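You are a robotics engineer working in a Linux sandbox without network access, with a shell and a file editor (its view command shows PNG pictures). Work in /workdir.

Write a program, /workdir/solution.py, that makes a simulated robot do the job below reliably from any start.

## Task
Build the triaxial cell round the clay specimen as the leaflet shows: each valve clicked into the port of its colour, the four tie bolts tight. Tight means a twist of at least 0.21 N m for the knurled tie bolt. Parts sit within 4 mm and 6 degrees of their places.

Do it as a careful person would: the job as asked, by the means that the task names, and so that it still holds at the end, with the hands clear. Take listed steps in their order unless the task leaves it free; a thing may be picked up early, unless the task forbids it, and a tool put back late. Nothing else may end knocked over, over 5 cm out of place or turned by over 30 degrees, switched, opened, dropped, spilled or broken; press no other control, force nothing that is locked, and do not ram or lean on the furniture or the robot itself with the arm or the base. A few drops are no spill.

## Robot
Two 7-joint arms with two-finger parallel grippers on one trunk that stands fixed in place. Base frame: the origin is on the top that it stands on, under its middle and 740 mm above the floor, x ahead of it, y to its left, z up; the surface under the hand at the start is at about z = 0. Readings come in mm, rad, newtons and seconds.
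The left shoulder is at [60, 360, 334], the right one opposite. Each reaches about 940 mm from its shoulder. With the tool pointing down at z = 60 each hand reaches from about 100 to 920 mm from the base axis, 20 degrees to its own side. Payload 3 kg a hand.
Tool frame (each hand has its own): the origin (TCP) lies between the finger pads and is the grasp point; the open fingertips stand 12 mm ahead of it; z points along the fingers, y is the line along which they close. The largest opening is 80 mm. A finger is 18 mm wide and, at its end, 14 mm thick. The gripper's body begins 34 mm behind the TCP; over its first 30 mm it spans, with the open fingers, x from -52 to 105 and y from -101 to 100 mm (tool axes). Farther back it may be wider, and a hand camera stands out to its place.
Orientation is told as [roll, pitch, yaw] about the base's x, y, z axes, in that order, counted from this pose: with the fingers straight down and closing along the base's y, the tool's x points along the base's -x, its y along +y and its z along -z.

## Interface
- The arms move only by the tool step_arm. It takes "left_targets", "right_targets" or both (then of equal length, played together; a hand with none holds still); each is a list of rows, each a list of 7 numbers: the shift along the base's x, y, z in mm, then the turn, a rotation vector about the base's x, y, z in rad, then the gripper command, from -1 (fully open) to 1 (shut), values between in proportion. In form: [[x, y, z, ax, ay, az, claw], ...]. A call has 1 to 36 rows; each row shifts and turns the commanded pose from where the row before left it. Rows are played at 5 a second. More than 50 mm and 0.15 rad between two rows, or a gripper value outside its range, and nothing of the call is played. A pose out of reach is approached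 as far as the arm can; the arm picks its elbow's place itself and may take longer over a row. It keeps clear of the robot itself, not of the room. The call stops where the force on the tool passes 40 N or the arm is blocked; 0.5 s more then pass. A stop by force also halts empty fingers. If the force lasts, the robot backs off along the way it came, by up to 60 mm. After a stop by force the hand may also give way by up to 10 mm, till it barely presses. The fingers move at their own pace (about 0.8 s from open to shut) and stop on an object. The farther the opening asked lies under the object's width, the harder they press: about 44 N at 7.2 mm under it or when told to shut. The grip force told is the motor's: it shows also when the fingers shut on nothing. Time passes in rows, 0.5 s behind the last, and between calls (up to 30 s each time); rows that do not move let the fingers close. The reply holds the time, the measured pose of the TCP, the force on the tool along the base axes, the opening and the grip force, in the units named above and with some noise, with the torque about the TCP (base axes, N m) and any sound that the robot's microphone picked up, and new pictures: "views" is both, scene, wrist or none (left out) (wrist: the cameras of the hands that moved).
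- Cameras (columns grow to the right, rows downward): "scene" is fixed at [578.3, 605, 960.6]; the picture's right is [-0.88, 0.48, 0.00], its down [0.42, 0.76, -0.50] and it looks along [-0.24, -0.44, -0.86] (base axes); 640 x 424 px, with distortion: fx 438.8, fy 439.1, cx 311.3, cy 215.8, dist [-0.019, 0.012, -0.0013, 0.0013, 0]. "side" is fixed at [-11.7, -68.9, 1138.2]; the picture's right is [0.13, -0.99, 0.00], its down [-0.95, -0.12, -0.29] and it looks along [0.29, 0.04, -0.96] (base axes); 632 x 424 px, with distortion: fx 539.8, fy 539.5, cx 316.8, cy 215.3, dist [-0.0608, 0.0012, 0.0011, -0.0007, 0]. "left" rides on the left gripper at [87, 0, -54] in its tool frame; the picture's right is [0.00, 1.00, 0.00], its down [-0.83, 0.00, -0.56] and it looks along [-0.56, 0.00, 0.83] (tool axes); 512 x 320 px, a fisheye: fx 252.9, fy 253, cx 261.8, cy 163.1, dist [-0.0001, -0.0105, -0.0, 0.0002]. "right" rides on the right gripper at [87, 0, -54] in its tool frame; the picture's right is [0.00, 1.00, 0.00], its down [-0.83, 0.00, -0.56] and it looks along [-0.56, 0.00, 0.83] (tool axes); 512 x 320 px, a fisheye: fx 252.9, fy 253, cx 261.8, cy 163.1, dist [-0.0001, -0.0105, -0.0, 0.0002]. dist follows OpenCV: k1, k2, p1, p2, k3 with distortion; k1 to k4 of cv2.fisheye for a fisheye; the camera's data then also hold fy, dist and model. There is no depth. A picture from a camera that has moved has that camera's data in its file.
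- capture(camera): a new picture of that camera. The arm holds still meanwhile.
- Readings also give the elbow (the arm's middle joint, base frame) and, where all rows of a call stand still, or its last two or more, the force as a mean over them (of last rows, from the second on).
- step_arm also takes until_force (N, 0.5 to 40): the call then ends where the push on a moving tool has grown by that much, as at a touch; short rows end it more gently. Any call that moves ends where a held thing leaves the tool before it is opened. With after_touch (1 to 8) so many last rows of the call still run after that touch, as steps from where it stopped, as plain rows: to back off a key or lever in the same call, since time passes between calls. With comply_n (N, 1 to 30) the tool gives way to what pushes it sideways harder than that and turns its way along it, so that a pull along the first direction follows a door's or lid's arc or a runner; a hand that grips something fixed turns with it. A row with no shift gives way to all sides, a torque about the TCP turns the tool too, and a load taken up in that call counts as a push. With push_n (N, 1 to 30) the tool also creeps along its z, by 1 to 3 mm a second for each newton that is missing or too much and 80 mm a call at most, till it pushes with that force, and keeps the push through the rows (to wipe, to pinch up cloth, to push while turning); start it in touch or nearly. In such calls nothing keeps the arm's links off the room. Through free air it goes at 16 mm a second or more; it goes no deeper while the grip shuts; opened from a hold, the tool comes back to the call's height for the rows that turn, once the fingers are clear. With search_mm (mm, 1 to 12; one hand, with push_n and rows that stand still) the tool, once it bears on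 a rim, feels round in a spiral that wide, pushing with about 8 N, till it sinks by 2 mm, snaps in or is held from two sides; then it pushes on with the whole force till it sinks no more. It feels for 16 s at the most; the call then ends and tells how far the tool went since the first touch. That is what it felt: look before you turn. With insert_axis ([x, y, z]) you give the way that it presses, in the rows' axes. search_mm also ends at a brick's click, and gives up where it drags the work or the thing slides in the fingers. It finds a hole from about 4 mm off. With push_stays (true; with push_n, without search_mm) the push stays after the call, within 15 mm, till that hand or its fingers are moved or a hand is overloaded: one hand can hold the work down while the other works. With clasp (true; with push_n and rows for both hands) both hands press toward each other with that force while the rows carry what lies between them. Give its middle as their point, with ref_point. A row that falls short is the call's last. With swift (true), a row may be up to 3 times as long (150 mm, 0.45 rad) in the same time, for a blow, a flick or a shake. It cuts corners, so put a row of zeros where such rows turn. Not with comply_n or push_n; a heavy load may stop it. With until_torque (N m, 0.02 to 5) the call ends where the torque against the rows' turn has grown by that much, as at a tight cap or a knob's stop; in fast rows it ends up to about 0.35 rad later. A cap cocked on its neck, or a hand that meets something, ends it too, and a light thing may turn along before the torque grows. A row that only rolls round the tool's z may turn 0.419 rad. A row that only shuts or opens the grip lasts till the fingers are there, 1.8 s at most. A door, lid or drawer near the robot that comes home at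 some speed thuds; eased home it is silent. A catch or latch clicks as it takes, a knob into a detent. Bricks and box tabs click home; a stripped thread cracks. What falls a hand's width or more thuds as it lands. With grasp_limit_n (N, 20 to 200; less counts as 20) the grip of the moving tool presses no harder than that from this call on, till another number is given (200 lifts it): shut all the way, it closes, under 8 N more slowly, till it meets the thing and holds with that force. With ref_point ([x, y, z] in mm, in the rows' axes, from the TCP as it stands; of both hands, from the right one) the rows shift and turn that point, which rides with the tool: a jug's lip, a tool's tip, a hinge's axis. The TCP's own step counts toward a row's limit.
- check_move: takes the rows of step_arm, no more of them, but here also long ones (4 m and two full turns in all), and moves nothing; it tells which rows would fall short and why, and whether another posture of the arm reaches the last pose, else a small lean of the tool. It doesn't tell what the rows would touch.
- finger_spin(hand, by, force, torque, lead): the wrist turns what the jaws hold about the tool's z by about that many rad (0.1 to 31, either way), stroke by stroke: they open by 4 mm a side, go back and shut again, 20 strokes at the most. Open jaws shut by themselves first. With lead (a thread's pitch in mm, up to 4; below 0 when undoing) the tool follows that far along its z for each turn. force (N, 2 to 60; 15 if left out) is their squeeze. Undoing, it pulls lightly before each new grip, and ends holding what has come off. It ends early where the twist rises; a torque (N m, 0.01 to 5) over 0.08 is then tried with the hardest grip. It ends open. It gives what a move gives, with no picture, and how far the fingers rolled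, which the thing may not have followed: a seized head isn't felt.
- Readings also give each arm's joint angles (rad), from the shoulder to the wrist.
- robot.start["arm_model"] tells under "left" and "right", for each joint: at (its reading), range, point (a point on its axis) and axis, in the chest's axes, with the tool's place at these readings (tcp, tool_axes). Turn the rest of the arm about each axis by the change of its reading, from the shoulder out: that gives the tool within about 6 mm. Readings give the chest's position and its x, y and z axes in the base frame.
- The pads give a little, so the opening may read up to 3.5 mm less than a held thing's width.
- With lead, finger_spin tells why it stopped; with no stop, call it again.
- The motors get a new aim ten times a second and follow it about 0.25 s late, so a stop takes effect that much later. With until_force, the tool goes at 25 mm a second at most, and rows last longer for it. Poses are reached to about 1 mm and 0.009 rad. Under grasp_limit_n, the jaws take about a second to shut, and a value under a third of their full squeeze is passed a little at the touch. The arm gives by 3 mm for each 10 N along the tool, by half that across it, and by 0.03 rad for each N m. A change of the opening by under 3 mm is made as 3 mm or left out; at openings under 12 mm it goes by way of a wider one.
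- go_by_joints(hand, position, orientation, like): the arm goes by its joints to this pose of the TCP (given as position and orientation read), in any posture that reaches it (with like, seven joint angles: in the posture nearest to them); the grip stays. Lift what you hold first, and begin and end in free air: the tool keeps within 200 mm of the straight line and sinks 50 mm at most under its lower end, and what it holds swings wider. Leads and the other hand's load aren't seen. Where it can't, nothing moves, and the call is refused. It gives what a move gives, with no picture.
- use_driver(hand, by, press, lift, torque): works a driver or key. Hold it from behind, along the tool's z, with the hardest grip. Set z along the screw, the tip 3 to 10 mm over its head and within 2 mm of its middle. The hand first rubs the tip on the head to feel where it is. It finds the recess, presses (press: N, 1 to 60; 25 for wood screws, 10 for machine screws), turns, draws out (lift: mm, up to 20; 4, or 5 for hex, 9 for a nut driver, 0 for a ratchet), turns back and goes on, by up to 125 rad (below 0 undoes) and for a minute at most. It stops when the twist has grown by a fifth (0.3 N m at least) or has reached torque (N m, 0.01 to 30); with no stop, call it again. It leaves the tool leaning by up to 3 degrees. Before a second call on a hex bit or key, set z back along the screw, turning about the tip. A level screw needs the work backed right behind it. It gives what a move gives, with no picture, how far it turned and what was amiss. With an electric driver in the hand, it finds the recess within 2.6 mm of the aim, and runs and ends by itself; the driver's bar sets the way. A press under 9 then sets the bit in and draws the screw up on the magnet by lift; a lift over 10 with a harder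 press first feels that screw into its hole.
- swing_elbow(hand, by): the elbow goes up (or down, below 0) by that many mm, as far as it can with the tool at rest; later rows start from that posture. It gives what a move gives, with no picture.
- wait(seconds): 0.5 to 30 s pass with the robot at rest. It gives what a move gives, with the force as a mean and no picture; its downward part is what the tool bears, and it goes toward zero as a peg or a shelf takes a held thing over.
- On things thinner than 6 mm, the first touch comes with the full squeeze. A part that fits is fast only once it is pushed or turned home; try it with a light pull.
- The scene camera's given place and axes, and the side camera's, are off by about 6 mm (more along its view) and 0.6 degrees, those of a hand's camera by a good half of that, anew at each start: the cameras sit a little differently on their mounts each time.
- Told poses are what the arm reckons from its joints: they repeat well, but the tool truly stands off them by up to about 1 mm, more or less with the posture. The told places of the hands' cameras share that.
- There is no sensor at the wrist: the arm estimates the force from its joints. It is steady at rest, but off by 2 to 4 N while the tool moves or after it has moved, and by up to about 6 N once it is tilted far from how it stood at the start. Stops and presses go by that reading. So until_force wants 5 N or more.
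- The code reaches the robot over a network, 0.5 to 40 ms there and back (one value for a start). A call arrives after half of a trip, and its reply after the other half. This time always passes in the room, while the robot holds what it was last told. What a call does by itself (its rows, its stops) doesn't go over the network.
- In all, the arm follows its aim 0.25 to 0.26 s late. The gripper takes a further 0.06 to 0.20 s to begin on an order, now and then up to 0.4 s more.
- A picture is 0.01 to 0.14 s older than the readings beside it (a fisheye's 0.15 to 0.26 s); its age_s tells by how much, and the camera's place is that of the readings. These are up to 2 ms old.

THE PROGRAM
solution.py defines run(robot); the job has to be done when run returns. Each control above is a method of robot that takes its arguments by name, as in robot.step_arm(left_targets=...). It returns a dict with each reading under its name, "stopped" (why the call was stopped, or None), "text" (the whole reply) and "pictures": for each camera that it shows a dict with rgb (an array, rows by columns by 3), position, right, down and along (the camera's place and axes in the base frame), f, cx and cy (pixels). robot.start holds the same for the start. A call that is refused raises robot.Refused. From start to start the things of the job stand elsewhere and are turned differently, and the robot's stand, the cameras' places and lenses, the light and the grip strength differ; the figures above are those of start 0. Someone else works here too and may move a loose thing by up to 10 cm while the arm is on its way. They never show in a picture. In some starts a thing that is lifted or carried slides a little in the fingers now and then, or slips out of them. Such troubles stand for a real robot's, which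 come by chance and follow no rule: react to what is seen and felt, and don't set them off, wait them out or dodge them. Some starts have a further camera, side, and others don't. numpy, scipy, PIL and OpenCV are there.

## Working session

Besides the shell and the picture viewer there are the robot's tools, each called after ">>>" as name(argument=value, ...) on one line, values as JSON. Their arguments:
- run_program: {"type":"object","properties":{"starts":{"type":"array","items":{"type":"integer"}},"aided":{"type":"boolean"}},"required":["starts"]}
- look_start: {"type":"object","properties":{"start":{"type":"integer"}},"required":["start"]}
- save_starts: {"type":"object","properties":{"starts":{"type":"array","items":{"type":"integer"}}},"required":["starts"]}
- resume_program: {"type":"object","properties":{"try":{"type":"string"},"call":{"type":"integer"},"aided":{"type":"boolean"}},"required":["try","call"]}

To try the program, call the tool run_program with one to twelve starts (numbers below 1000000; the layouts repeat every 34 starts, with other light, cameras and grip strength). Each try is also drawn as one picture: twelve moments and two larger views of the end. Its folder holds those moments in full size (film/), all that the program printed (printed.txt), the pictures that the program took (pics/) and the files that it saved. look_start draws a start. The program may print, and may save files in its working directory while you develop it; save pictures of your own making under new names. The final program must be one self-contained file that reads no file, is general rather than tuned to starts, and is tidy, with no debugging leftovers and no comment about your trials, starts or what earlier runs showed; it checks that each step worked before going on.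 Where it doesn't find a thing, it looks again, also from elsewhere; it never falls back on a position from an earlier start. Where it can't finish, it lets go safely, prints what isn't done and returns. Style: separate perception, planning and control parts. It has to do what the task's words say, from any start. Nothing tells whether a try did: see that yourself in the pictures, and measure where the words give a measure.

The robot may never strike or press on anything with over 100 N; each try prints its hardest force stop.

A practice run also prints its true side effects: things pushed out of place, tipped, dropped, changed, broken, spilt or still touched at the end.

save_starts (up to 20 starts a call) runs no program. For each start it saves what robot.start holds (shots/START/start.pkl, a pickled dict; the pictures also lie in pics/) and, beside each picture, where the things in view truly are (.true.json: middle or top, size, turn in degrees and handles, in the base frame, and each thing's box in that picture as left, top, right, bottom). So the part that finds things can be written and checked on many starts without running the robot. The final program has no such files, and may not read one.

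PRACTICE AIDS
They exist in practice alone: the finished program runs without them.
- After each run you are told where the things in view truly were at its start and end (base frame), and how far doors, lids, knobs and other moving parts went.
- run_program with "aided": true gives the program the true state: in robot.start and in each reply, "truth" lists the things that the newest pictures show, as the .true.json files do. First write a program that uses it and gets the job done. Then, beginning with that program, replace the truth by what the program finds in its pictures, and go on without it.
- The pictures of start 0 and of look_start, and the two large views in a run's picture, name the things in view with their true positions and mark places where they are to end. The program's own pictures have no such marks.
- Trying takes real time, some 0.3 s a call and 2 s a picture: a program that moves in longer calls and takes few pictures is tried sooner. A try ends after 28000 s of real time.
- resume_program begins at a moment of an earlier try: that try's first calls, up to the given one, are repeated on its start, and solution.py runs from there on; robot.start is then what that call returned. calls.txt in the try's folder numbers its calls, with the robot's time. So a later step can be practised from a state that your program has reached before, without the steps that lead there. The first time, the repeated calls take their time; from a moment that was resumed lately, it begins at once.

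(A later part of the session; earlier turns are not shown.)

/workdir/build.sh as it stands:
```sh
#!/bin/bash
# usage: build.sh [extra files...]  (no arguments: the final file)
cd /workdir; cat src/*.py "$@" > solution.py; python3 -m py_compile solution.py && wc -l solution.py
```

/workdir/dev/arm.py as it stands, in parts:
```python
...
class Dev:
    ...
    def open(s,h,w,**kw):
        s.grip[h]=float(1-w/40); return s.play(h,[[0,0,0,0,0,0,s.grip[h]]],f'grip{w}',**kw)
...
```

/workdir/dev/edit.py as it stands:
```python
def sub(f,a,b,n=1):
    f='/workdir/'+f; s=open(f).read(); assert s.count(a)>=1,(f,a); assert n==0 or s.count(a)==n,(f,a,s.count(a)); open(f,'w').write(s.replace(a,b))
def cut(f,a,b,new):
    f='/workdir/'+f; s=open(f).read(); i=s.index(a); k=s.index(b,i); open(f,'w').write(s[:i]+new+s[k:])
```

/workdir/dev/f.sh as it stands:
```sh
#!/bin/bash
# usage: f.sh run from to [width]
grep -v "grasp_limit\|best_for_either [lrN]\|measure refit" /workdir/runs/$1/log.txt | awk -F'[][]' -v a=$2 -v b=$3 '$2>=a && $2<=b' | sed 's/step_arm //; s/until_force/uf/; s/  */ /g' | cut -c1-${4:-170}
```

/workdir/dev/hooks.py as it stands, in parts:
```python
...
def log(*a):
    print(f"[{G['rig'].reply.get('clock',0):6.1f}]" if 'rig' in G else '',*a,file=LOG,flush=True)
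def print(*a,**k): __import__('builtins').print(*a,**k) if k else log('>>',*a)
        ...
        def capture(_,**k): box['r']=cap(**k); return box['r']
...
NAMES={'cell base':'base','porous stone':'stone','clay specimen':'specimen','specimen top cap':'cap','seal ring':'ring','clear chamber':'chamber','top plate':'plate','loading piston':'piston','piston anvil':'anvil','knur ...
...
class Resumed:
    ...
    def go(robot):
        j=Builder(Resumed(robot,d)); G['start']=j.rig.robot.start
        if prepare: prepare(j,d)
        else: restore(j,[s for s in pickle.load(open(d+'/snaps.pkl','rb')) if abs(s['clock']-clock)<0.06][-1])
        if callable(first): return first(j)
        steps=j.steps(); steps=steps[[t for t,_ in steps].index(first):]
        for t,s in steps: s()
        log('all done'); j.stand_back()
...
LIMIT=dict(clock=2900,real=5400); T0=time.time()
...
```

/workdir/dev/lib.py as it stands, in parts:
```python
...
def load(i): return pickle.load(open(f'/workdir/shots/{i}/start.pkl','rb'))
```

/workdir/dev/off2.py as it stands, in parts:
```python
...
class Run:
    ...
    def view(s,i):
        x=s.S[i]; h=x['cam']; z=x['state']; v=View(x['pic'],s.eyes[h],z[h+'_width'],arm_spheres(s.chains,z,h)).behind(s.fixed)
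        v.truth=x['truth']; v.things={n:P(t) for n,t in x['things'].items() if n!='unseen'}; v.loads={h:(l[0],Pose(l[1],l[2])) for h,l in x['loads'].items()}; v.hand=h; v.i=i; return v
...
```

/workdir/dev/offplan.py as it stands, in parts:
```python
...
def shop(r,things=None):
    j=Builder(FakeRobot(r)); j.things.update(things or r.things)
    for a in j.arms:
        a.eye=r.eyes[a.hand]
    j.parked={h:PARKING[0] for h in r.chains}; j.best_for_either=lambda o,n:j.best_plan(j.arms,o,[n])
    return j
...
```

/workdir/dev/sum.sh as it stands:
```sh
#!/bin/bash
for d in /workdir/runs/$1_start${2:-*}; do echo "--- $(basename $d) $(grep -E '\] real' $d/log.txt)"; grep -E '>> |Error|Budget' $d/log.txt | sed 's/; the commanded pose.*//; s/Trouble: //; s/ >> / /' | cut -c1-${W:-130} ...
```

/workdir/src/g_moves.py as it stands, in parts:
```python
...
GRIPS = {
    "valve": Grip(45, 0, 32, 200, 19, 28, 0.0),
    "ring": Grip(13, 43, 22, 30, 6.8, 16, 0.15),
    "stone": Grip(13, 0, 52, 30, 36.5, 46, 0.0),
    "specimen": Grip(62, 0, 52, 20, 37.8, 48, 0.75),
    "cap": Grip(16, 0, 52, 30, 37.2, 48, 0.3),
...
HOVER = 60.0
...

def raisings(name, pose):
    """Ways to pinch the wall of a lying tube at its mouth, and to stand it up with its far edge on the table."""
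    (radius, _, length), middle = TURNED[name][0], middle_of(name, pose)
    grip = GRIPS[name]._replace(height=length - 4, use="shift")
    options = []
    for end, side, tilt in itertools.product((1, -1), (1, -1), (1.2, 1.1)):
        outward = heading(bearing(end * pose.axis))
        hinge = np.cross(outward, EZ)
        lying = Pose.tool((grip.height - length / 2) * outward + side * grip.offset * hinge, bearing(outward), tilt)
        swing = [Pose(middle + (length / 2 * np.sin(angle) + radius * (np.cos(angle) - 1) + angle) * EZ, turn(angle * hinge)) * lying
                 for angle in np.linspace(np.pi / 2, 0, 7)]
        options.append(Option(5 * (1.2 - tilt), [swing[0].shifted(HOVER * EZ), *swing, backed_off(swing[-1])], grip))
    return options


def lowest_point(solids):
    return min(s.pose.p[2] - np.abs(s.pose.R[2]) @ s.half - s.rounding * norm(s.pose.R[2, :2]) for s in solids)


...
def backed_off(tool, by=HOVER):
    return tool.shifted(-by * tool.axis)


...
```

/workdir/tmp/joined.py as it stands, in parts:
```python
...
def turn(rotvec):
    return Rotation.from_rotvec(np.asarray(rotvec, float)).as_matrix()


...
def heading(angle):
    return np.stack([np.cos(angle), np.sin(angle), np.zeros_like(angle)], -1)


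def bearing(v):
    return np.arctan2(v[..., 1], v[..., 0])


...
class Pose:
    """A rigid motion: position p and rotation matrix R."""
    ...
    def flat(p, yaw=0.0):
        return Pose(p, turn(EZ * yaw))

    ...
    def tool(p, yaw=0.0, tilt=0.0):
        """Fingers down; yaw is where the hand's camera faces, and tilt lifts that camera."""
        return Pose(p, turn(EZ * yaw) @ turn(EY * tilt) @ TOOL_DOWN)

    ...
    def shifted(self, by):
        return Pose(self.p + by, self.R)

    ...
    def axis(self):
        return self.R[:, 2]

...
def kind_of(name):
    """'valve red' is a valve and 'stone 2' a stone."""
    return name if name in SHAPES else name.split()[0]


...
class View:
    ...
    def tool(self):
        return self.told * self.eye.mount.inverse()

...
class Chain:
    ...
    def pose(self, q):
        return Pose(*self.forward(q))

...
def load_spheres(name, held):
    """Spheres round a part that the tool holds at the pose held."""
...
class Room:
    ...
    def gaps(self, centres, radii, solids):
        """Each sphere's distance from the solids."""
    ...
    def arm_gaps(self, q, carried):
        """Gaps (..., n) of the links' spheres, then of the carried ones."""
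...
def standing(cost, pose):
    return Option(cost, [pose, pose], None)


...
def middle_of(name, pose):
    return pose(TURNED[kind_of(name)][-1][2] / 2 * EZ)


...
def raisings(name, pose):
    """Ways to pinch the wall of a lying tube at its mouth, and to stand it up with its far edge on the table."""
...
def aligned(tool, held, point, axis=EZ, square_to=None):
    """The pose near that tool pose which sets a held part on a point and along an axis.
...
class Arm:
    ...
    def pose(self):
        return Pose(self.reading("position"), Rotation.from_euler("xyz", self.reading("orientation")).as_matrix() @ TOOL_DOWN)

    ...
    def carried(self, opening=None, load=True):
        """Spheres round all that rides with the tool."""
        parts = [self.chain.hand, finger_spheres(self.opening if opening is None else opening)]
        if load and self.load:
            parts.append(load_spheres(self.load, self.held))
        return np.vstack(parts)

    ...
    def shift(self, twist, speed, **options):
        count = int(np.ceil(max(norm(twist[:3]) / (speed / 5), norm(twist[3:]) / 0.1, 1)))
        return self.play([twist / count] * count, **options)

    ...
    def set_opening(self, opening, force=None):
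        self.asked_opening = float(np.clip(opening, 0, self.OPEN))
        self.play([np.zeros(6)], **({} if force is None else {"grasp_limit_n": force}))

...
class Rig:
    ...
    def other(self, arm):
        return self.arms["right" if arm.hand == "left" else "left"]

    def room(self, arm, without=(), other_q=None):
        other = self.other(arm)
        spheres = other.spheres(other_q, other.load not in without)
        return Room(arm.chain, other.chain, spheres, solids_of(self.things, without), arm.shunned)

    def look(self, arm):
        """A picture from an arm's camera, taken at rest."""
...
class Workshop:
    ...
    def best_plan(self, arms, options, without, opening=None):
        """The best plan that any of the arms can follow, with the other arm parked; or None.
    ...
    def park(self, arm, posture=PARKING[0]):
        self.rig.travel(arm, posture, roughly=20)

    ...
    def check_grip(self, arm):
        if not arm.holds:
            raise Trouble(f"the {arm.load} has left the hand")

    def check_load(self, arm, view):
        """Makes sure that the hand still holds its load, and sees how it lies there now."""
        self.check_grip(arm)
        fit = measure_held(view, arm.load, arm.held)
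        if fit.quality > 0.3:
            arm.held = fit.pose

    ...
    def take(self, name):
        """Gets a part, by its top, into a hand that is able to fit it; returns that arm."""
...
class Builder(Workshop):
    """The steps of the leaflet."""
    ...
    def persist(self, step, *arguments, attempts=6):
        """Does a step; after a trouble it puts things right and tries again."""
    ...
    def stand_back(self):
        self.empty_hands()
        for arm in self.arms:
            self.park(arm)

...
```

```bash
cd /workdir; sed -n '/def postures/,/^$/p;/def track/,/^$/p;/def to_ask_for/,/^$/p' src/e_kin.py; cd dev; cat > t_ch3.py <<'EOF'
from offplan import *
import time
L={k:{n:Pose(*t) for n,t in T.items()} for k,T in pickle.load(open('/workdir/tmp/layouts.pkl','rb')).items()}
r=Run('057_start2'); j=shop(r,r.view(90).things)
rest=LOOKS['chamber'].rests[1].pose
def rate(f,n=40,bare=False):
    rng=np.random.default_rng(1); out=[]
    while len(out)<n:
        T=L[list(L)[rng.integers(len(L))]]
        j.things.clear(); j.things.update({k:p for k,p in T.items() if k not in VALVES+['ring','stone 1','stone 2','specimen','cap','chamber']})
        for k,(h,_) in list(SEATS.items())[:5]: j.things[k]=Pose.flat(vec(T['base'].p[:2],h),0)
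        yaw=rng.uniform(0,6.28); p=Pose.flat(T['chamber'].p+110*heading(yaw)+rng.normal(0,60)*heading(yaw+1.57),yaw)*rest
        S=load_spheres('chamber',p); room=j.rig.room(j.arms[0])
        if room.gaps(S[:,:3],S[:,3],room.solids+room.own).min()<0 or middle_of('chamber',p)[0]>650: continue
        if bare: j.things.clear()
        j.things['chamber']=p; pl=j.best_plan(j.arms,f('chamber',p),['chamber']); out.append(pl and round(float(pl.cost)))
    return out
if __name__=='__main__':
    print(rate(raisings)); print(rate(raisings,bare=True))
    def only(name,p): return [o._replace(way=o.way[-2:]) for o in raisings(name,p)]
    print(rate(only)); print(rate(only,bare=True))
EOF
python3 t_ch3.py
```

```text
    def track(self, q, p, R, rounds=3):
        """The posture that the arm comes to when its tool makes a short move to (p, R)."""
        for _ in range(rounds):
            here, axes, J = self.jacobian(q)
            error = np.concatenate([(p - here) / self.LEVER, np.cross(axes, R, axis=-2).sum(-1) / 2], -1)
            normal = np.swapaxes(J, -1, -2) @ J + 1e-4 * np.eye(6)
            q = q + (J @ np.linalg.solve(normal, error[..., None]))[..., 0]
        return q

    def to_ask_for(self, q):
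        """go_by_joints lets the elbow drift towards the joints' middles: ask for a little less."""
        swing = np.linalg.svd(self.jacobian(q)[2])[0][:, 6]
        asked = q - 0.06 * swing * (swing @ ((self.low + self.high) / 2 - q))
        return np.clip(asked, self.low + 0.01, self.high - 0.01)

    def postures(self, p, R, count=72):
        """All postures, sampled by the last joint, for tool poses (n, 3), (n, 3, 3).

[1, 1, 0, 1, 1, None, 1, 2, 2, None, 1, 1, 1, 1, 1, None, 3, 1, 1, 1, 1, 1, 1, 1, 1, 1, None, 1, 1, None, 2, 2, None, 1, 1, 1, 2, None, 1, 1]
[1, 0, 0, 1, 1, None, 1, 1, 1, None, 1, 1, 1, 1, 1, None, 1, 1, 1, 0, 0, 1, 0, 0, 1, 1, None, 0, 0, None, 1, 1, None, 1, 0, 1, 1, None, 0, 1]
[1, 1, 0, 0, 1, 0, 2, 0, 0, 3, 1, 1, 1, 1, 0, 1, 2, 1, 0, 1, 1, 0, 1, 1, 1, 0, None, 0, 1, 2, 1, 1, 0, 0, 1, 0, 1, 1, 1, 1]
[0, 0, 0, 0, 1, 0, 2, 0, 0, 3, 0, 0, 1, 1, 0, 1, 0, 1, 0, 0, 0, 0, 1, 0, 1, 0, 0, 0, 0, 2, 1, 0, 0, 0, 0, 0, 0, 0, 1, 1]
```

```bash
cd /workdir; cat > tmp/e.py <<'EOF'
import sys; sys.path.insert(0,'/workdir/dev')
from edit import *
cut('src/g_moves.py','def raisings(','def lowest_point(','''def raisings(name, pose):
    """Ways to pinch the wall of a lying tube at its mouth, and to stand it up with its far edge on the table."""
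    (radius, _, length), middle = TURNED[name][0], middle_of(name, pose)
    grip = GRIPS[name]._replace(height=length - 4, use="shift")
    options = []
    for end, side, tilt, swivel in itertools.product((1, -1), (1, -1), (1.2, 1.1), (0, 0.4, -0.4, 0.8, -0.8)):
        outward = heading(bearing(end * pose.axis))
        hinge, swing = np.cross(outward, EZ), []
        lying = Pose.tool((grip.height - length / 2) * outward + side * grip.offset * hinge, bearing(outward), tilt)
        for angle in np.linspace(np.pi / 2, 0, 7):
            rise = (length / 2 + 1.5) * np.sin(angle) + radius * (np.cos(angle) - 1)
            swing.append(Pose(middle + rise * EZ, turn(swivel * angle * EZ) @ turn(angle * hinge)) * lying)
        way = [swing[0].shifted(HOVER * EZ), *swing, backed_off(swing[-1])]
        options.append(Option(5 * (1.2 - tilt) + 6 * abs(swivel), way, grip))
    return options


''')
EOF
python3 tmp/e.py; ./build.sh; cd dev; sed -i '$d' t_ch3.py; sed -i '$d' t_ch3.py;  python3 t_ch3.py
```

```text
2780 solution.py
[1, 1, 0, 1, 1, 6, 1, 2, 2, 5, 1, 1, 1, 1, 1, None, 3, 1, 1, 1, 1, 1, 1, 1, 1, 1, None, 1, 1, 4, 2, 2, 13, 1, 1, 1, 2, 5, 1, 1]
[1, 0, 0, 1, 1, 5, 1, 1, 1, 5, 1, 1, 1, 1, 1, 4, 1, 1, 1, 0, 0, 1, 0, 0, 1, 1, 4, 0, 0, 4, 1, 1, 4, 1, 0, 1, 1, 4, 0, 1]
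```

```bash
cd /workdir; cat > dev/stress.py <<'EOF'
LIMIT['clock']=3600
PLAN=[('bolt 2',3),('piston',3),('chamber',2),('specimen',1),('valve red',2),('valve green',1),('anvil',2),('cap',2),('bolt 3',2),('plate',1),('ring',1),('stone 1',1)]
def _truth(j,name):
    T={}
    for cam in('scene','side'):
        try: r=j.rig.robot.capture(camera=cam)
        except Exception: continue
        for x in r.get('truth') or []:
            if NAMES.get(x['name'])==(name if name in NAMES.values() else kind_of(name)) and (x['tilt'] or kind_of(name)!='bolt'): T[tuple(x['centre'])]=(x['centre'],x['tilt'],x['yaw'])
    return list(T.values())
def _stress(robot):
    j=Builder(robot); G['start']=robot.start
    rng=np.random.default_rng(int(abs(robot.start['left_position'][1])*10)+SEED)
    j.persist(j.get_bearings)
    for name,count in PLAN:
        try:
            home=j.things[name]; j.able=j.arms; arm=j.persist(j.take,name); above=arm.pose; first=arm
            for k in range(count):
                kind=kind_of(name); t0=j.rig.reply['clock']
                if k:
                    point=vec(home.p[:2],home.p[2]*(home.axis[2]>0.8)+75)
                    j.park(j.rig.other(arm)); j.go(arm,[standing(0,aligned(Pose.tool(point,y),arm.held,point)) for y in YAWS[::2]])
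                lean={'chamber':0.5,'specimen':0.45,'bolt':0.06,'piston':0.08,'plate':0.1}.get(kind,0.25)
                d=heading(rng.uniform(0,6.28)); side={'bolt':7,'piston':7}.get(kind,3)
                arm.shift(vec(rng.uniform(0.3,1)*side*heading(rng.uniform(0,6.28))-rng.uniform(0,10)*EZ,d*lean*rng.uniform(0.5,1)),40)
                arm.set_opening(arm.grip.release+6); arm.shift(vec(0,0,10,0,0,0),40); arm.rest(2); arm.set_opening(0); arm.way_out=None
                log('DROP',name,_truth(j,name))
                state_={'n':0}
                def again():
                    state_['n']+=1
                    if state_['n']==1: j.check_grip(arm)
                    return j.take(name)
                again.title='again'
                arm=j.persist(again); j.check_load(arm,j.rig.look(arm))
                log('RESULT ok',name,'attempts',state_['n']-1,f"time {j.rig.reply['clock']-t0:.0f}")
            j.persist(j.empty_hands)
        except Trouble as t:
            log('RESULT FAIL',name,t,_truth(j,name))
            try: j.persist(j.empty_hands,attempts=2)
            except Trouble: return
    j.stand_back()
SEED=0
_run=_stress
EOF
./build.sh dev/hooks.py tmp/x.py dev/stress.py
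```

```text
2991 solution.py
```

>>> run_program(starts=[31,32,33,28], aided=true)

```text
start 31: the program ran to its end; ended at 3064 s after 2175 calls; force stops 0; side effects: none; picture: runs/059_start31/film.png
truly, at the start (base frame, mm): cell base middle [342.0, 120.0, 22.0], turned -93.0 degrees; porous stone middle [193.0, 330.0, 20.0], turned -85.0 degrees; porous stone middle [199.0, 260.0, 20.0], turned -85.0 degrees; clay specimen middle [353.0, 253.0, 38.0], turned 68.0 degrees; specimen top cap middle [333.0, 454.0, 11.0], turned -41.0 degrees; seal ring middle [186.0, 425.0, 20.0], turned -85.0 degrees; clear chamber middle [436.0, 495.0, 70.0], turned 90.0 degrees; top plate middle [397.0, -44.0, 23.0], turned 103.0 degrees; loading piston middle [310.0, -303.0, 64.0], turned -94.0 degrees; piston anvil middle [206.0, -347.0, 11.0], turned 127.0 degrees; red valve middle [478.0, 67.0, 9.0], turned 85.0 degrees; blue valve middle [456.0, -136.0, 9.0], turned 57.0 degrees; green valve middle [416.0, -180.0, 9.0], turned -82.0 degrees; yellow valve middle [288.0, -206.0, 9.0], turned -172.0 degrees; knurled tie bolt middle [359.0, -307.0, 102.0], turned -94.0 degrees; knurled tie bolt middle [409.0, -310.0, 102.0], turned -94.0 degrees
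truly, at the end (base frame, mm): cell base middle [342.0, 120.0, 22.0], turned -93.0 degrees; porous stone middle [299.0, 360.0, 3.0], turned -116.0 degrees; porous stone middle [198.0, 262.0, 20.0], turned -84.0 degrees; clay specimen middle [380.0, 260.0, 38.0], turned 68.0 degrees; specimen top cap middle [318.0, 440.0, 11.0], turned -160.0 degrees; seal ring middle [186.0, 425.0, 20.0], turned -84.0 degrees; clear chamber middle [500.0, 440.0, 70.0], turned 96.0 degrees; top plate middle [400.0, -60.0, 23.0], turned 132.0 degrees; loading piston middle [360.0, -293.0, 56.0], turned 107.0 degrees; piston anvil middle [261.0, -401.0, 11.0], turned 23.0 degrees; red valve middle [238.0, -206.0, 21.0], turned -176.0 degrees; blue valve middle [456.0, -136.0, 9.0], turned 57.0 degrees; green valve middle [416.0, -180.0, 9.0], turned -82.0 degrees; yellow valve middle [288.0, -206.0, 9.0], turned -172.0 degrees; knurled tie bolt middle [359.0, -306.0, 102.0], turned -94.0 degrees; knurled tie bolt middle [230.0, 173.0, 9.0], turned 152.0 degrees

start 32: the program ran to its end; ended at 3600 s after 2230 calls; force stops 0; side effects: none; picture: runs/059_start32/film.png
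truly, at the start (base frame, mm): cell base middle [399.0, 159.0, 22.0], turned 7.0 degrees; porous stone middle [219.0, 404.0, 20.0], turned -101.0 degrees; porous stone middle [205.0, 336.0, 20.0], turned -101.0 degrees; clay specimen middle [273.0, 127.0, 38.0], turned 169.0 degrees; specimen top cap middle [375.0, 363.0, 11.0], turned 21.0 degrees; seal ring middle [237.0, 498.0, 20.0], turned -101.0 degrees; clear chamber middle [399.0, 518.0, 70.0], turned 32.0 degrees; top plate middle [375.0, -41.0, 23.0], turned -98.0 degrees; loading piston middle [361.0, -185.0, 64.0], turned -105.0 degrees; piston anvil middle [51.0, -188.0, 11.0], turned 85.0 degrees; red valve middle [163.0, 87.0, 9.0], turned 164.0 degrees; blue valve middle [202.0, 145.0, 9.0], turned -114.0 degrees; green valve middle [592.0, -195.0, 9.0], turned -71.0 degrees; yellow valve middle [556.0, -151.0, 9.0], turned 68.0 degrees; knurled tie bolt middle [410.0, -198.0, 102.0], turned -105.0 degrees; knurled tie bolt middle [458.0, -211.0, 102.0], turned -105.0 degrees
truly, at the end (base frame, mm): cell base middle [399.0, 159.0, 22.0], turned 7.0 degrees; porous stone middle [219.0, 404.0, 20.0], turned -101.0 degrees; porous stone middle [205.0, 336.0, 20.0], turned -101.0 degrees; clay specimen middle [259.0, 200.0, 38.0], turned 171.0 degrees; specimen top cap middle [375.0, 363.0, 11.0], turned 21.0 degrees; seal ring middle [237.0, 498.0, 20.0], turned -101.0 degrees; clear chamber middle [340.0, 440.0, 70.0], turned 108.0 degrees; top plate middle [376.0, -41.0, 23.0], turned -98.0 degrees; loading piston middle [409.0, -180.0, 56.0], turned -83.0 degrees; piston anvil middle [51.0, -188.0, 11.0], turned 85.0 degrees; red valve middle [65.0, 31.0, 9.0], turned -4.0 degrees; blue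 valve middle [203.0, 171.0, 9.0], turned 120.0 degrees; green valve middle [592.0, -195.0, 9.0], turned -71.0 degrees; yellow valve middle [556.0, -151.0, 9.0], turned 68.0 degrees; knurled tie bolt middle [410.0, -198.0, 102.0], turned -105.0 degrees; knurled tie bolt middle [575.0, -78.0, 9.0], turned -102.0 degrees

start 33: the program ran to its end; ended at 2154 s after 1380 calls; force stops 6, the hardest at 64 N; side effects: wj chamber is still touched; wj red valve is still touched; picture: runs/059_start33/film.png
truly, at the start (base frame, mm): cell base middle [364.0, 168.0, 22.0], turned -91.0 degrees; porous stone middle [260.0, 419.0, 20.0], turned -89.0 degrees; porous stone middle [261.0, 349.0, 20.0], turned -89.0 degrees; clay specimen middle [364.0, 305.0, 38.0], turned 38.0 degrees; specimen top cap middle [116.0, 200.0, 11.0], turned 61.0 degrees; seal ring middle [259.0, 514.0, 20.0], turned -89.0 degrees; clear chamber middle [432.0, 521.0, 70.0], turned 55.0 degrees; top plate middle [395.0, -2.0, 23.0], turned 2.0 degrees; loading piston middle [176.0, -248.0, 64.0], turned -79.0 degrees; piston anvil middle [171.0, 87.0, 11.0], turned 85.0 degrees; red valve middle [337.0, -122.0, 9.0], turned -63.0 degrees; blue valve middle [211.0, 193.0, 9.0], turned 158.0 degrees; green valve middle [495.0, -157.0, 9.0], turned -37.0 degrees; yellow valve middle [140.0, -116.0, 9.0], turned -65.0 degrees; knurled tie bolt middle [225.0, -238.0, 102.0], turned -79.0 degrees; knurled tie bolt middle [274.0, -228.0, 102.0], turned -79.0 degrees
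truly, at the end (base frame, mm): cell base middle [364.0, 168.0, 22.0], turned -91.0 degrees; porous stone middle [260.0, 419.0, 20.0], turned -89.0 degrees; porous stone middle [259.0, 348.0, 20.0], turned -89.0 degrees; clay specimen middle [438.0, 281.0, 19.0], turned 79.0 degrees; specimen top cap middle [116.0, 200.0, 11.0], turned 61.0 degrees; seal ring middle [259.0, 514.0, 20.0], turned -89.0 degrees; clear chamber middle [373.0, 389.0, 46.0], turned -31.0 degrees; top plate middle [395.0, -2.0, 23.0], turned 2.0 degrees; loading piston middle [237.0, -198.0, 6.0], turned 102.0 degrees; piston anvil middle [156.0, 87.0, 11.0], turned 88.0 degrees; red valve middle [398.0, 360.0, 100.0], turned 68.0 degrees; blue valve middle [211.0, 193.0, 9.0], turned 158.0 degrees; green valve middle [495.0, -157.0, 9.0], turned -37.0 degrees; yellow valve middle [140.0, -116.0, 9.0], turned -65.0 degrees; knurled tie bolt middle [208.0, -169.0, 9.0], turned 110.0 degrees; knurled tie bolt middle [372.0, -208.0, 102.0], turned -79.0 degrees

start 28: the program ran to its end; ended at 3605 s after 2463 calls; force stops 3, the hardest at 43 N; side effects: wj piston on the floor; picture: runs/059_start28/film.png
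truly, at the start (base frame, mm): cell base middle [253.0, 69.0, 22.0], turned 4.0 degrees; porous stone middle [336.0, 312.0, 20.0], turned -101.0 degrees; porous stone middle [322.0, 243.0, 20.0], turned -101.0 degrees; clay specimen middle [410.0, 130.0, 38.0], turned 143.0 degrees; specimen top cap middle [446.0, 53.0, 11.0], turned -131.0 degrees; seal ring middle [354.0, 405.0, 20.0], turned -101.0 degrees; clear chamber middle [519.0, 383.0, 70.0], turned 89.0 degrees; top plate middle [448.0, -67.0, 23.0], turned -93.0 degrees; loading piston middle [363.0, -325.0, 64.0], turned -105.0 degrees; piston anvil middle [540.0, -227.0, 11.0], turned -155.0 degrees; red valve middle [152.0, -191.0, 9.0], turned -177.0 degrees; blue valve middle [205.0, -203.0, 9.0], turned -11.0 degrees; green valve middle [491.0, -168.0, 9.0], turned -29.0 degrees; yellow valve middle [472.0, -237.0, 9.0], turned -16.0 degrees; knurled tie bolt middle [411.0, -338.0, 102.0], turned -105.0 degrees; knurled tie bolt middle [460.0, -351.0, 102.0], turned -105.0 degrees
truly, at the end (base frame, mm):
```

```bash
cd /workdir; for s in 31 32 33 28; do echo "--- $s $(grep '\] real' runs/059_start$s/log.txt)"; grep -E "DROP|RESULT|>> |Error|Budget" runs/059_start$s/log.txt | sed 's/; the commanded pose.*//; s/Trouble: //; s/ >> / /' | grep -v "has left the hand" | cut -c1-135; done
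```

```text
--- 31 [3063.9] real 2735 cpu 513
[ 224.4] DROP bolt 2 [([409.0, -213.0, 37.0], 104, 140.0)]
[ 294.6] the jaws shut to 15 mm on the bolt 2.
[ 409.9] RESULT ok bolt 2 attempts 2 time 192
[ 428.5] DROP bolt 2 [([457.0, -404.0, 9.0], 87, -123.0)]
[ 527.5] RESULT ok bolt 2 attempts 1 time 118
[ 543.0] DROP bolt 2 [([433.0, -407.0, 36.0], 104, 31.0)]
[ 650.5] RESULT ok bolt 2 attempts 1 time 123
[ 687.4] DROP piston [([371.0, -430.0, 6.0], 90, 140.0)]
[ 819.2] RESULT ok piston attempts 1 time 138
[ 833.9] DROP piston [([431.0, -492.0, 6.0], 90, -41.0)]
[ 975.0] RESULT ok piston attempts 1 time 156
[ 991.5] DROP piston [([360.0, -293.0, 56.0], 90, 107.0)]
[1120.5] the piston is not where it was.
[1207.6] no hand has room at the piston.
[1223.8] no hand has room at the piston.
[1226.0] no hand has room at the piston.
[1228.2] no hand has room at the piston.
[1228.2] RESULT FAIL piston no hand has room at the piston [([360.0, -293.0, 56.0], 90, 107.0)]
[1252.6] DROP chamber [([407.0, 421.0, 70.0], 0, 98.0)]
[1307.3] RESULT ok chamber attempts 1 time 62
[1316.2] DROP chamber [([526.0, 521.0, 70.0], 0, 112.0)]
[1460.0] the chamber is not to be found.
[1531.3] RESULT ok chamber attempts 1 time 224
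[1571.4] DROP specimen [([370.0, 247.0, 38.0], 0, 68.0)]
[1669.4] RESULT ok specimen attempts 1 time 107
[1724.0] DROP valve red [([238.0, -206.0, 21.0], 130, -176.0)]
[1873.0] go_by_joints was refused: it found no way there; nothing moved.
[1877.9] go_by_joints was refused: it found no way there; nothing moved.
[1882.8] go_by_joints was refused: it found no way there; nothing moved.
[1887.7] go_by_joints was refused: it found no way there; nothing moved.
[1892.5] go_by_joints was refused: it found no way there; nothing moved.
[1892.5] RESULT FAIL valve red go_by_joints was refused: it found no way there; nothing moved [([238.0, -206.0, 21.0], 130, -176.0)]
[1897.8] go_by_joints was refused: it found no way there; nothing moved.
[1903.0] go_by_joints was refused: it found no way there; nothing moved.
[1908.2] go_by_joints was refused: it found no way there; nothing moved.
[1913.5] go_by_joints was refused: it found no way there; nothing moved.
[1918.8] go_by_joints was refused: it found no way there; nothing moved.
[1924.0] go_by_joints was refused: it found no way there; nothing moved.
[1924.0] RESULT FAIL valve green go_by_joints was refused: it found no way there; nothing moved [([416.0, -180.0, 9.0], 85, -82.0)]
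[1961.1] DROP anvil [([244.0, -324.0, 11.0], 0, 127.0)]
[2066.6] the right hand was stopped: stopped in row 3 (right hand): the arm was blocked (arm near the robot's body)
[2081.1] go_by_joints was refused: it found no way there; nothing moved.
[2101.8] go_by_joints was refused: it found no way there; nothing moved.
[2131.8] RESULT ok anvil attempts 4 time 178
[2131.8] RESULT FAIL anvil the right hand has no room [([243.0, -324.0, 86.0], 0, 127.0)]
[2184.9] DROP cap [([349.0, 479.0, 11.0], 0, -40.0)]
[2264.6] RESULT ok cap attempts 1 time 88
[2280.4] DROP cap [([321.0, 433.0, 11.0], 0, -175.0)]
[2388.4] RESULT ok cap attempts 1 time 124
[2424.2] DROP bolt 3 [([231.0, 174.0, 9.0], 87, 152.0)]
[2515.9] RESULT ok bolt 3 attempts 1 time 98
[2531.8] DROP bolt 3 [([231.0, 174.0, 9.0], 87, 152.0)]
[2644.1] RESULT ok bolt 3 attempts 1 time 128
[2681.7] DROP plate [([395.0, -47.0, 23.0], 0, 102.0)]
[2730.3] RESULT ok plate attempts 1 time 56
[2756.7] the left hand was stopped: stopped in row 6 (left hand): the force on the tool changed by as much as was asked
[2783.8] DROP ring [([186.0, 425.0, 20.0], 0, -84.0)]
[2809.1] go_by_joints was refused: it found no way there; nothing moved.
[2848.8] the left hand was stopped: stopped in row 4 (left hand): the arm was blocked (arm near the robot's body)
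[2865.4] the left hand does not get there.
[2891.5] the left hand does not get there.
[2907.4] the left hand does not get there.
[2907.4] RESULT FAIL ring the left hand does not get there [([186.0, 425.0, 20.0], 0, -84.0)]
[2984.5] DROP stone 1 [([297.0, 360.0, 3.0], 0, -131.0), ([198.0, 262.0, 20.0], 0, -84.0)]
[3044.7] RESULT ok stone 1 attempts 1 time 68
--- 32 [3600.1] real 3039 cpu 561
[ 227.8] DROP bolt 2 [([379.0, -276.0, 37.0], 104, -41.0)]
[ 350.1] RESULT ok bolt 2 attempts 1 time 129
[ 366.0] DROP bolt 2 [([477.0, -383.0, 9.0], 87, 11.0)]
[ 480.4] RESULT ok bolt 2 attempts 1 time 130
[ 498.4] DROP bolt 2 [([526.0, -143.0, 37.0], 105, -4.0)]
[ 624.5] RESULT ok bolt 2 attempts 1 time 144
[ 662.2] DROP piston [([409.0, -180.0, 56.0], 90, -83.0)]
[ 808.0] no hand has room at the piston.
[ 824.9] no hand has room at the piston.
[ 827.1] no hand has room at the piston.
[ 829.3] no hand has room at the piston.
[ 831.5] no hand has room at the piston.
[ 831.5] RESULT FAIL piston no hand has room at the piston [([409.0, -180.0, 56.0], 90, -83.0)]
[ 855.0] DROP chamber [([386.0, 591.0, 70.0], 0, 28.0)]
[ 910.1] RESULT ok chamber attempts 1 time 62
[ 918.1] DROP chamber [([275.0, 641.0, 46.0], 90, 45.0)]
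[ 995.3] RESULT ok chamber attempts 1 time 85
[1034.1] DROP specimen [([251.0, 122.0, 38.0], 0, 171.0)]
[1113.5] RESULT ok specimen attempts 1 time 88
[1172.4] DROP valve red [([309.0, -1.0, 17.0], 110, -75.0)]
[1346.3] RESULT ok valve red attempts 1 time 180
[1359.1] DROP valve red [([75.0, 30.0, 9.0], 84, -5.0)]
[1649.7] go_by_joints was refused: it found no way there; nothing moved.
[2872.6] the valve red does not come into a hand as it should.
    if s.rig.reply.get('clock',0)>LIMIT['clock'] or time.time()-T0>LIMIT['real']: raise Budget('out of budget')
<run_path>.Budget: out of budget
--- 33 [2154.2] real 2009 cpu 469
[ 223.1] DROP bolt 2 [([229.0, -197.0, 49.0], 112, 146.0)]
[ 300.6] no hand has room at the bolt 2.
[ 306.8] no hand has room at the bolt 2.
[ 309.1] no hand has room at the bolt 2.
[ 311.4] no hand has room at the bolt 2.
[ 313.7] no hand has room at the bolt 2.
[ 313.7] RESULT FAIL bolt 2 no hand has room at the bolt 2 [([229.0, -197.0, 49.0], 112, 146.0)]
[ 336.2] DROP piston [([237.0, -198.0, 6.0], 90, 102.0)]
[ 359.6] go_by_joints was refused: it found no way there; nothing moved.
[ 466.8] no hand has room at the piston.
[ 482.9] no hand has room at the piston.
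[ 485.2] no hand has room at the piston.
[ 487.5] no hand has room at the piston.
[ 487.5] RESULT FAIL piston no hand has room at the piston [([237.0, -198.0, 6.0], 90, 102.0)]
[ 510.5] DROP chamber [([276.0, 634.0, 46.0], 90, 54.0)]
[ 585.6] RESULT ok chamber attempts 1 time 82
[ 595.9] DROP chamber [([347.0, 397.0, 50.0], 93, -20.0)]
[ 832.1] the chamber is not to be found.
[1085.6] the chamber is not to be found.
[1369.7] the chamber is not to be found.
[1612.1] the chamber is not to be found.
[1850.6] the chamber is not to be found.
[1850.6] RESULT FAIL chamber the chamber is not to be found [([347.0, 397.0, 50.0], 93, -20.0)]
[1890.4] DROP specimen [([438.0, 278.0, 19.0], 90, 79.0)]
[1945.8] no hand has room at the specimen.
[1949.2] no hand has room at the specimen.
[1951.3] no hand has room at the specimen.
[1953.4] no hand has room at the specimen.
[1955.5] no hand has room at the specimen.
[1955.5] RESULT FAIL specimen no hand has room at the specimen [([438.0, 278.0, 19.0], 90, 79.0)]
[2008.7] DROP valve red [([230.0, 52.0, 9.0], 84, -89.0)]
[2108.2] the right arm was stopped on its way: stopped (right hand): the force on the tool passed its limit at 64 N (the readings are f
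[2117.2] the right hand was stopped: stopped in row 2 (right hand): the force on the tool passed its limit at 59 N (the readings are fr
[2121.6] the right arm was stopped on its way: stopped (right hand): the force on the tool passed its limit at 48 N (the readings are f
[2129.4] the right arm was stopped on its way: stopped (right hand): the force on the tool passed its limit at 64 N (the readings are f
[2136.1] the right arm was stopped on its way: stopped (right hand): the force on the tool passed its limit at 47 N (the readings are f
[2136.1] RESULT FAIL valve red the right arm was stopped on its way: stopped (right hand): the force on the tool passed its limit at 47
[2143.8] the right arm was stopped on its way: stopped (right hand): the force on the tool passed its limit at 40 N (the readings are f
[2154.2] the right arm does not take the planned posture.
--- 28 [3605.3] real 3241 cpu 584
[ 218.3] DROP bolt 2 []
[ 306.7] RESULT ok bolt 2 attempts 1 time 95
[ 310.3] RESULT FAIL bolt 2 the left hand has no room []
[ 342.6] DROP piston [([362.0, -336.0, 108.0], 0, -105.0)]
[ 463.9] no hand has room at the piston.
[ 477.8] no hand has room at the piston.
[ 480.0] no hand has room at the piston.
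[ 482.2] no hand has room at the piston.
[ 484.4] no hand has room at the piston.
[ 484.4] RESULT FAIL piston no hand has room at the piston [([362.0, -336.0, 108.0], 0, -105.0)]
[ 510.4] DROP chamber [([399.0, 189.0, 46.0], 90, -48.0)]
[ 617.1] RESULT ok chamber attempts 1 time 114
[ 617.1] RESULT FAIL chamber the right hand has no room [([396.0, 180.0, 146.0], 180, -111.0)]
[ 665.6] DROP specimen [([353.0, 161.0, 19.0], 90, 39.0)]
[ 729.2] no hand has room at the specimen.
[ 733.1] no hand has room at the specimen.
[ 735.2] no hand has room at the specimen.
[ 737.3] no hand has room at the specimen.
[ 739.4] no hand has room at the specimen.
[ 739.4] RESULT FAIL specimen no hand has room at the specimen [([353.0, 161.0, 19.0], 90, 39.0)]
[ 789.0] DROP valve red [([318.0, -269.0, 9.0], 84, 155.0)]
[ 938.5] no way for the left arm.
[1011.2] RESULT ok valve red attempts 2 time 229
[1029.2] DROP valve red [([196.0, -242.0, 9.0], 84, -177.0)]
[1118.1] the left hand was stopped: stopped in row 3 (left hand): the force on the tool changed by as much as was asked
[1139.6] the left hand was stopped: stopped in row 3 (left hand): the force on the tool changed by as much as was asked
[1234.2] RESULT ok valve red attempts 3 time 223
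[1435.4] the valve red is not to be found.
[1635.0] the valve red is not to be found.
[1771.9] the valve red is not to be found.
[1992.7] the valve red is not to be found.
[2161.1] the valve red is not to be found.
[2248.6] the left hand does not get there.
[2248.6] RESULT FAIL valve red the left hand does not get there []
[2298.9] DROP valve green []
[2489.7] RESULT ok valve green attempts 1 time 197
[2502.7] the left hand was stopped: stopped in row 3 (left hand): the force on the tool passed its limit at 40 N (the readings are from
[2510.5] the left hand was stopped: stopped in row 2 (left hand): the force on the tool passed its limit at 43 N (the readings are from
[2605.3] DROP anvil []
[3176.8] the anvil does not come into a hand as it should.
[3347.1] RESULT ok anvil attempts 2 time 749
[3365.8] DROP anvil []
    if s.rig.reply.get('clock',0)>LIMIT['clock'] or time.time()-T0>LIMIT['real']: raise Budget('out of budget')
<run_path>.Budget: out of budget
```

```bash
cd /workdir; ls -ld --time-style=full-iso runs/059_* runs/057_* | awk '{print $7,$9}'; for d in runs/059_* runs/057_*; do echo $d $(stat -c '%y' $d/log.txt | cut -c12-19) $(grep '\] real' $d/log.txt); done; ls -l --time-style=full-iso solution.py; ls runs/059_start31 | head -20; df -h /workdir | tail -1
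```

```text
01:20:02.067782247 runs/057_start1
01:46:52.459850171 runs/057_start11
01:46:01.423848018 runs/057_start13
01:29:15.371805584 runs/057_start2
01:45:46.523847389 runs/057_start3
01:47:56.499852872 runs/057_start5
01:13:12.127764956 runs/057_start6
01:16:09.755772448 runs/057_start8
04:19:57.660237587 runs/059_start28
04:11:29.920216171 runs/059_start31
04:16:38.152229172 runs/059_start32
03:59:09.960184961 runs/059_start33
runs/059_start28 04:18:45 [3605.3] real 3241 cpu 584
runs/059_start31 04:10:16 [3063.9] real 2735 cpu 513
runs/059_start32 04:15:23 [3600.1] real 3039 cpu 561
runs/059_start33 03:58:12 [2154.2] real 2009 cpu 469
runs/057_start1 01:19:44 [ 855.5] real 1091 cpu 201
runs/057_start11 01:46:14 [1906.0] real 2696 cpu 231
runs/057_start13 01:45:27 [1788.8] real 2636 cpu 212
runs/057_start2 01:28:43 [1524.7] real 1633 cpu 265
runs/057_start3 01:45:12 [1760.1] real 2619 cpu 207
runs/057_start5 01:47:18 [1963.8] real 2760 cpu 245
runs/057_start6 01:12:49 [ 418.6] real 691 cpu 129
runs/057_start8 01:15:55 [ 592.0] real 877 cpu 163
-rw-r--r-- 1 agent agent 144787 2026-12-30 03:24:01.722421364 +0000 solution.py
calls.txt
end.pkl
film
film.png
log.txt
pics
printed.txt
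shots.pkl
snaps.pkl
solution.py
start.pkl
truth_end.pkl
/dev/vda        252G  7.0G   75G   9% /
```

```bash
cd /workdir; dev/f.sh 059_start31 1724 1880 210 | cut -c1-210 | tail -32; dev/f.sh 059_start31 1924 2070 200 | tail -22
```

```text
[1833.8] measure confirmed valve red #183 q0.52 n223 moved [-0.9 0.1 6.6] err [ 1.6 1.8 -9.4] tilt 95.2/130
[1860.7] around valve red #186 q0.43 n214 moved [-0.2 1.3 0. ] err [ 1.8 1.9 -11.8] tilt 85.0/130
[1860.7] find valve red [ 237.67 -180.81 7.17] err [ 1.8 1.9 -11.8] tilt 85.0/130
[1860.7] measure confirmed valve red #186 q0.43 n214 moved [-0. 0.2 0. ] err [ 1.8 2. -11.8] tilt 85.0/130
[1860.7] measure confirmed valve red #186 q0.50 n230 moved [-0.7 0. 6.5] err [ 1.4 1.9 -8.7] tilt 93.5/130
[1860.7] find valve red None None
[1860.7] refused go_by_joints was refused: it found no way there; nothing moved
[1868.0] refused go_by_joints was refused: it found no way there; nothing moved
[1868.0] refused go_by_joints was refused: it found no way there; nothing moved
[1869.9] refused go_by_joints was refused: it found no way there; nothing moved
[1870.8] refused go_by_joints was refused: it found no way there; nothing moved
[1871.8] refused go_by_joints was refused: it found no way there; nothing moved
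[1871.8] refused go_by_joints was refused: it found no way there; nothing moved
[1871.8] refused go_by_joints was refused: it found no way there; nothing moved
[1873.0] refused go_by_joints was refused: it found no way there; nothing moved
[1873.0] >> Trouble: go_by_joints was refused: it found no way there; nothing moved.
[1873.0] == recover
[1875.1] == seek valve red
[1875.1] refused go_by_joints was refused: it found no way there; nothing moved
[1875.1] refused go_by_joints was refused: it found no way there; nothing moved
[1875.1] refused go_by_joints was refused: it found no way there; nothing moved
[1876.1] refused go_by_joints was refused: it found no way there; nothing moved
[1876.1] refused go_by_joints was refused: it found no way there; nothing moved
[1877.1] refused go_by_joints was refused: it found no way there; nothing moved
[1877.1] refused go_by_joints was refused: it found no way there; nothing moved
[1877.9] refused go_by_joints was refused: it found no way there; nothing moved
[1877.9] >> Trouble: go_by_joints was refused: it found no way there; nothing moved.
[1877.9] == recover
[1880.0] == seek valve red
[1880.0] refused go_by_joints was refused: it found no way there; nothing moved
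[1880.0] refused go_by_joints was refused: it found no way there; nothing moved
[1880.0] refused go_by_joints was refused: it found no way there; nothing moved
[1945.5] reach_for anvil grasps right cost 5.8 own 2.4 park -0.5 able ['left', 'right']
[1950.4] {'uf': 9} R p=[206.7, -346.9, 16.2] F=[0.6, -0.9, 2.2] Tz=0.04 w=40.0 g=0.0 
[1961.1] DROP anvil [([244.0, -324.0, 11.0], 0, 127.0)]
[1961.1] >> Trouble: the anvil has left the hand.
[1961.1] == recover
[1964.3] == seek anvil
[1998.6] around anvil #190 q0.90 n119 moved [ 0. -0. 0.] err [-0.6 -0.2 0. ] tilt 180.0/0
[1998.6] find anvil [ 243.38 -324.16 22. ] err [-0.6 -0.2 0. ] tilt 180.0/0
[2038.6] around anvil #193 q0.87 n149 moved [-0. 0. 0.] err [-0.8 0.1 -0. ] tilt 0.0/0
[2038.6] find anvil [ 243.15 -323.89 0. ] err [-0.8 0.1 -0. ] tilt 0.0/0
[2038.6] measure confirmed anvil #193 q0.87 n148 moved [ 0. -0. 0.] err [-0.8 0.1 -0. ] tilt 0.0/0
[2038.6] measure confirmed anvil #193 q0.86 n156 moved [-0.1 0.3 0.8] err [-0.8 0.2 0.8] tilt 1.5/0
[2059.1] refused go_by_joints was refused: it found no way there; nothing moved
[2060.6] refused go_by_joints was refused: it found no way there; nothing moved
[2061.7] refused go_by_joints was refused: it found no way there; nothing moved
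[2062.7] refused go_by_joints was refused: it found no way there; nothing moved
[2063.6] refused go_by_joints was refused: it found no way there; nothing moved
[2065.4] around anvil #196 q0.81 n95 moved [ 1.1 -0. 0. ] err [0.3 0.1 0. ] tilt 0.0/0
[2065.4] reach_for anvil grasps right cost 5.5 own 0.0 park -0.5 able ['left', 'right']
[2066.6] {} R p=[243.9, -322.8, 71.2] F=[-0.1, 0.4, -0.4] Tz=0.07 w=39.6 g=0.0 @ 3 (right hand): the arm was blocked (arm near the robot's body); the commanded pose is now the measured one
[2066.6] >> Trouble: the right hand was stopped: stopped in row 3 (right hand): the arm was blocked (arm near the robot's body); the commanded pose is now the measured one.
[2066.6] == recover
```

```bash
cd /workdir; grep -n "go_by" runs/059_start31/calls.txt | awk '$3>1860 && $3<1880' | head -3 | cut -c1-300; sed -n 1330,1334p runs/059_start31/calls.txt | cut -c1-300; grep -c refused runs/05[79]*/log.txt
```

```text
1330 2051.9 s go_by_joints
1331 2053.6 s go_by_joints
1332 2055.2 s go_by_joints
1333 2056.9 s go_by_joints
1334 2059.1 s go_by_joints
runs/057_start1/log.txt:29
runs/057_start11/log.txt:2
runs/057_start13/log.txt:5
runs/057_start2/log.txt:2
runs/057_start3/log.txt:0
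runs/057_start5/log.txt:2
runs/057_start6/log.txt:0
runs/057_start8/log.txt:4
runs/059_start28/log.txt:31
runs/059_start31/log.txt:154
runs/059_start32/log.txt:9
runs/059_start33/log.txt:14
```

```bash
cd /workdir/dev; cat > t_ref.py <<'EOF'
from offplan import *
r=Run('059_start31'); 
for i in range(184,191):
    s=r.S[i]['state']; print(i,r.S[i]['cam'],r.S[i]['tag'],s['clock'],'L',s['left_position'],np.round(s['left_joint angles'],1),'R',s['right_position'],np.round(s['right_joint angles'],1))
j=shop(r,r.view(188).things); j.rig.reply=dict(r.S[188]['state'])
for a in j.arms:
    g,h=j.rig.room(a).arm_gaps(a.q,a.carried()); print(a.hand,g.min(),h.min())
EOF
python3 t_ref.py; grep -n "^\[18[6-9]\|^\[19[0-4]" ../runs/059_start31/log.txt | grep -v refused | head; grep -n "refused\|Trouble" ../runs/059_start31/log.txt | awk -F'[][]' '{print int($2/40)*40}' | uniq -c | tr '\n' ' '
```

```text
184 left view_from 1827.7 L [223.9, -202.4, 105.4] [ 0.9  0.5  0.4  2.1 -0.8  0.7 -1.2] R [-104.1, -842.0, 409.9] [-1.9 -0.2 -0.   2.1 -0.   1.2  0. ]
185 left view_from 1833.8 L [246.1, -214.7, 104.9] [ 0.9  0.7  0.4  1.7 -0.2  1.1  0.4] R [-104.2, -842.1, 409.8] [-1.9 -0.2 -0.   2.1 -0.   1.2  0. ]
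186 left view_from 1847.1 L [247.9, -190.1, 105.0] [1.1 0.4 0.2 2.2 0.5 0.4 1.8] R [-104.1, -842.0, 409.8] [-1.9 -0.2 -0.   2.1 -0.   1.2  0. ]
187 left view_from 1854.9 L [226.9, -201.5, 105.1] [ 0.9  0.5  0.4  2.1 -0.9  0.7 -1.2] R [-104.1, -842.0, 409.9] [-1.9 -0.2 -0.   2.1 -0.   1.2  0. ]
188 left view_from 1860.7 L [248.5, -213.7, 105.3] [ 0.9  0.7  0.4  1.7 -0.2  1.1  0.4] R [-104.1, -842.1, 409.8] [-1.9 -0.2 -0.   2.1 -0.   1.2  0. ]
189 right reach_for 1945.5 L [255.3, 743.7, 429.6] [-0.5 -0.5 -0.5  2.2 -0.2  1.3  0.1] R [205.4, -346.6, 91.0] [ 0.5  0.2 -0.6  2.8 -2.8 -0.5 -0.2]
190 left view_from 1982.5 L [204.2, -345.1, 337.0] [0.8 0.8 0.7 1.  0.1 1.5 1.4] R [255.2, -743.6, 430.1] [-0.5 -0.5 -0.5  2.2 -0.2  1.3  0.1]
left 53.318038807234714 91.99817002377236
right 60.0 273.9
297:[1860.7]    around valve red #186 q0.43 n214 moved [-0.2  1.3  0. ] err [  1.8   1.9 -11.8] tilt 85.0/130
298:[1860.7]    find valve red [ 237.67 -180.81    7.17] err [  1.8   1.9 -11.8] tilt 85.0/130
299:[1860.7]    measure confirmed valve red #186 q0.43 n214 moved [-0.   0.2  0. ] err [  1.8   2.  -11.8] tilt 85.0/130
300:[1860.7]    measure confirmed valve red #186 q0.50 n230 moved [-0.7  0.   6.5] err [ 1.4  1.9 -8.7] tilt 93.5/130
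301:[1860.7]    find valve red None None
312:[1873.0] == recover
313:[1875.1] == seek valve red
323:[1877.9] == recover
324:[1880.0] == seek valve red
334:[1882.8] == recover
      1 200       1 280       1 400       1 520       1 680       1 800       1 960       1 1120       4 1200       1 1240       1 1280       1 1440       1 1560       1 1720      19 1840      73 1880      10 1920       1 1960      13 2040      12 2080       2 2120       1 2160       1 2240       1 2280       1 2400       1 2520       1 2680       1 2720       5 2760       8 2800       6 2840      11 2880       1 2960 
```

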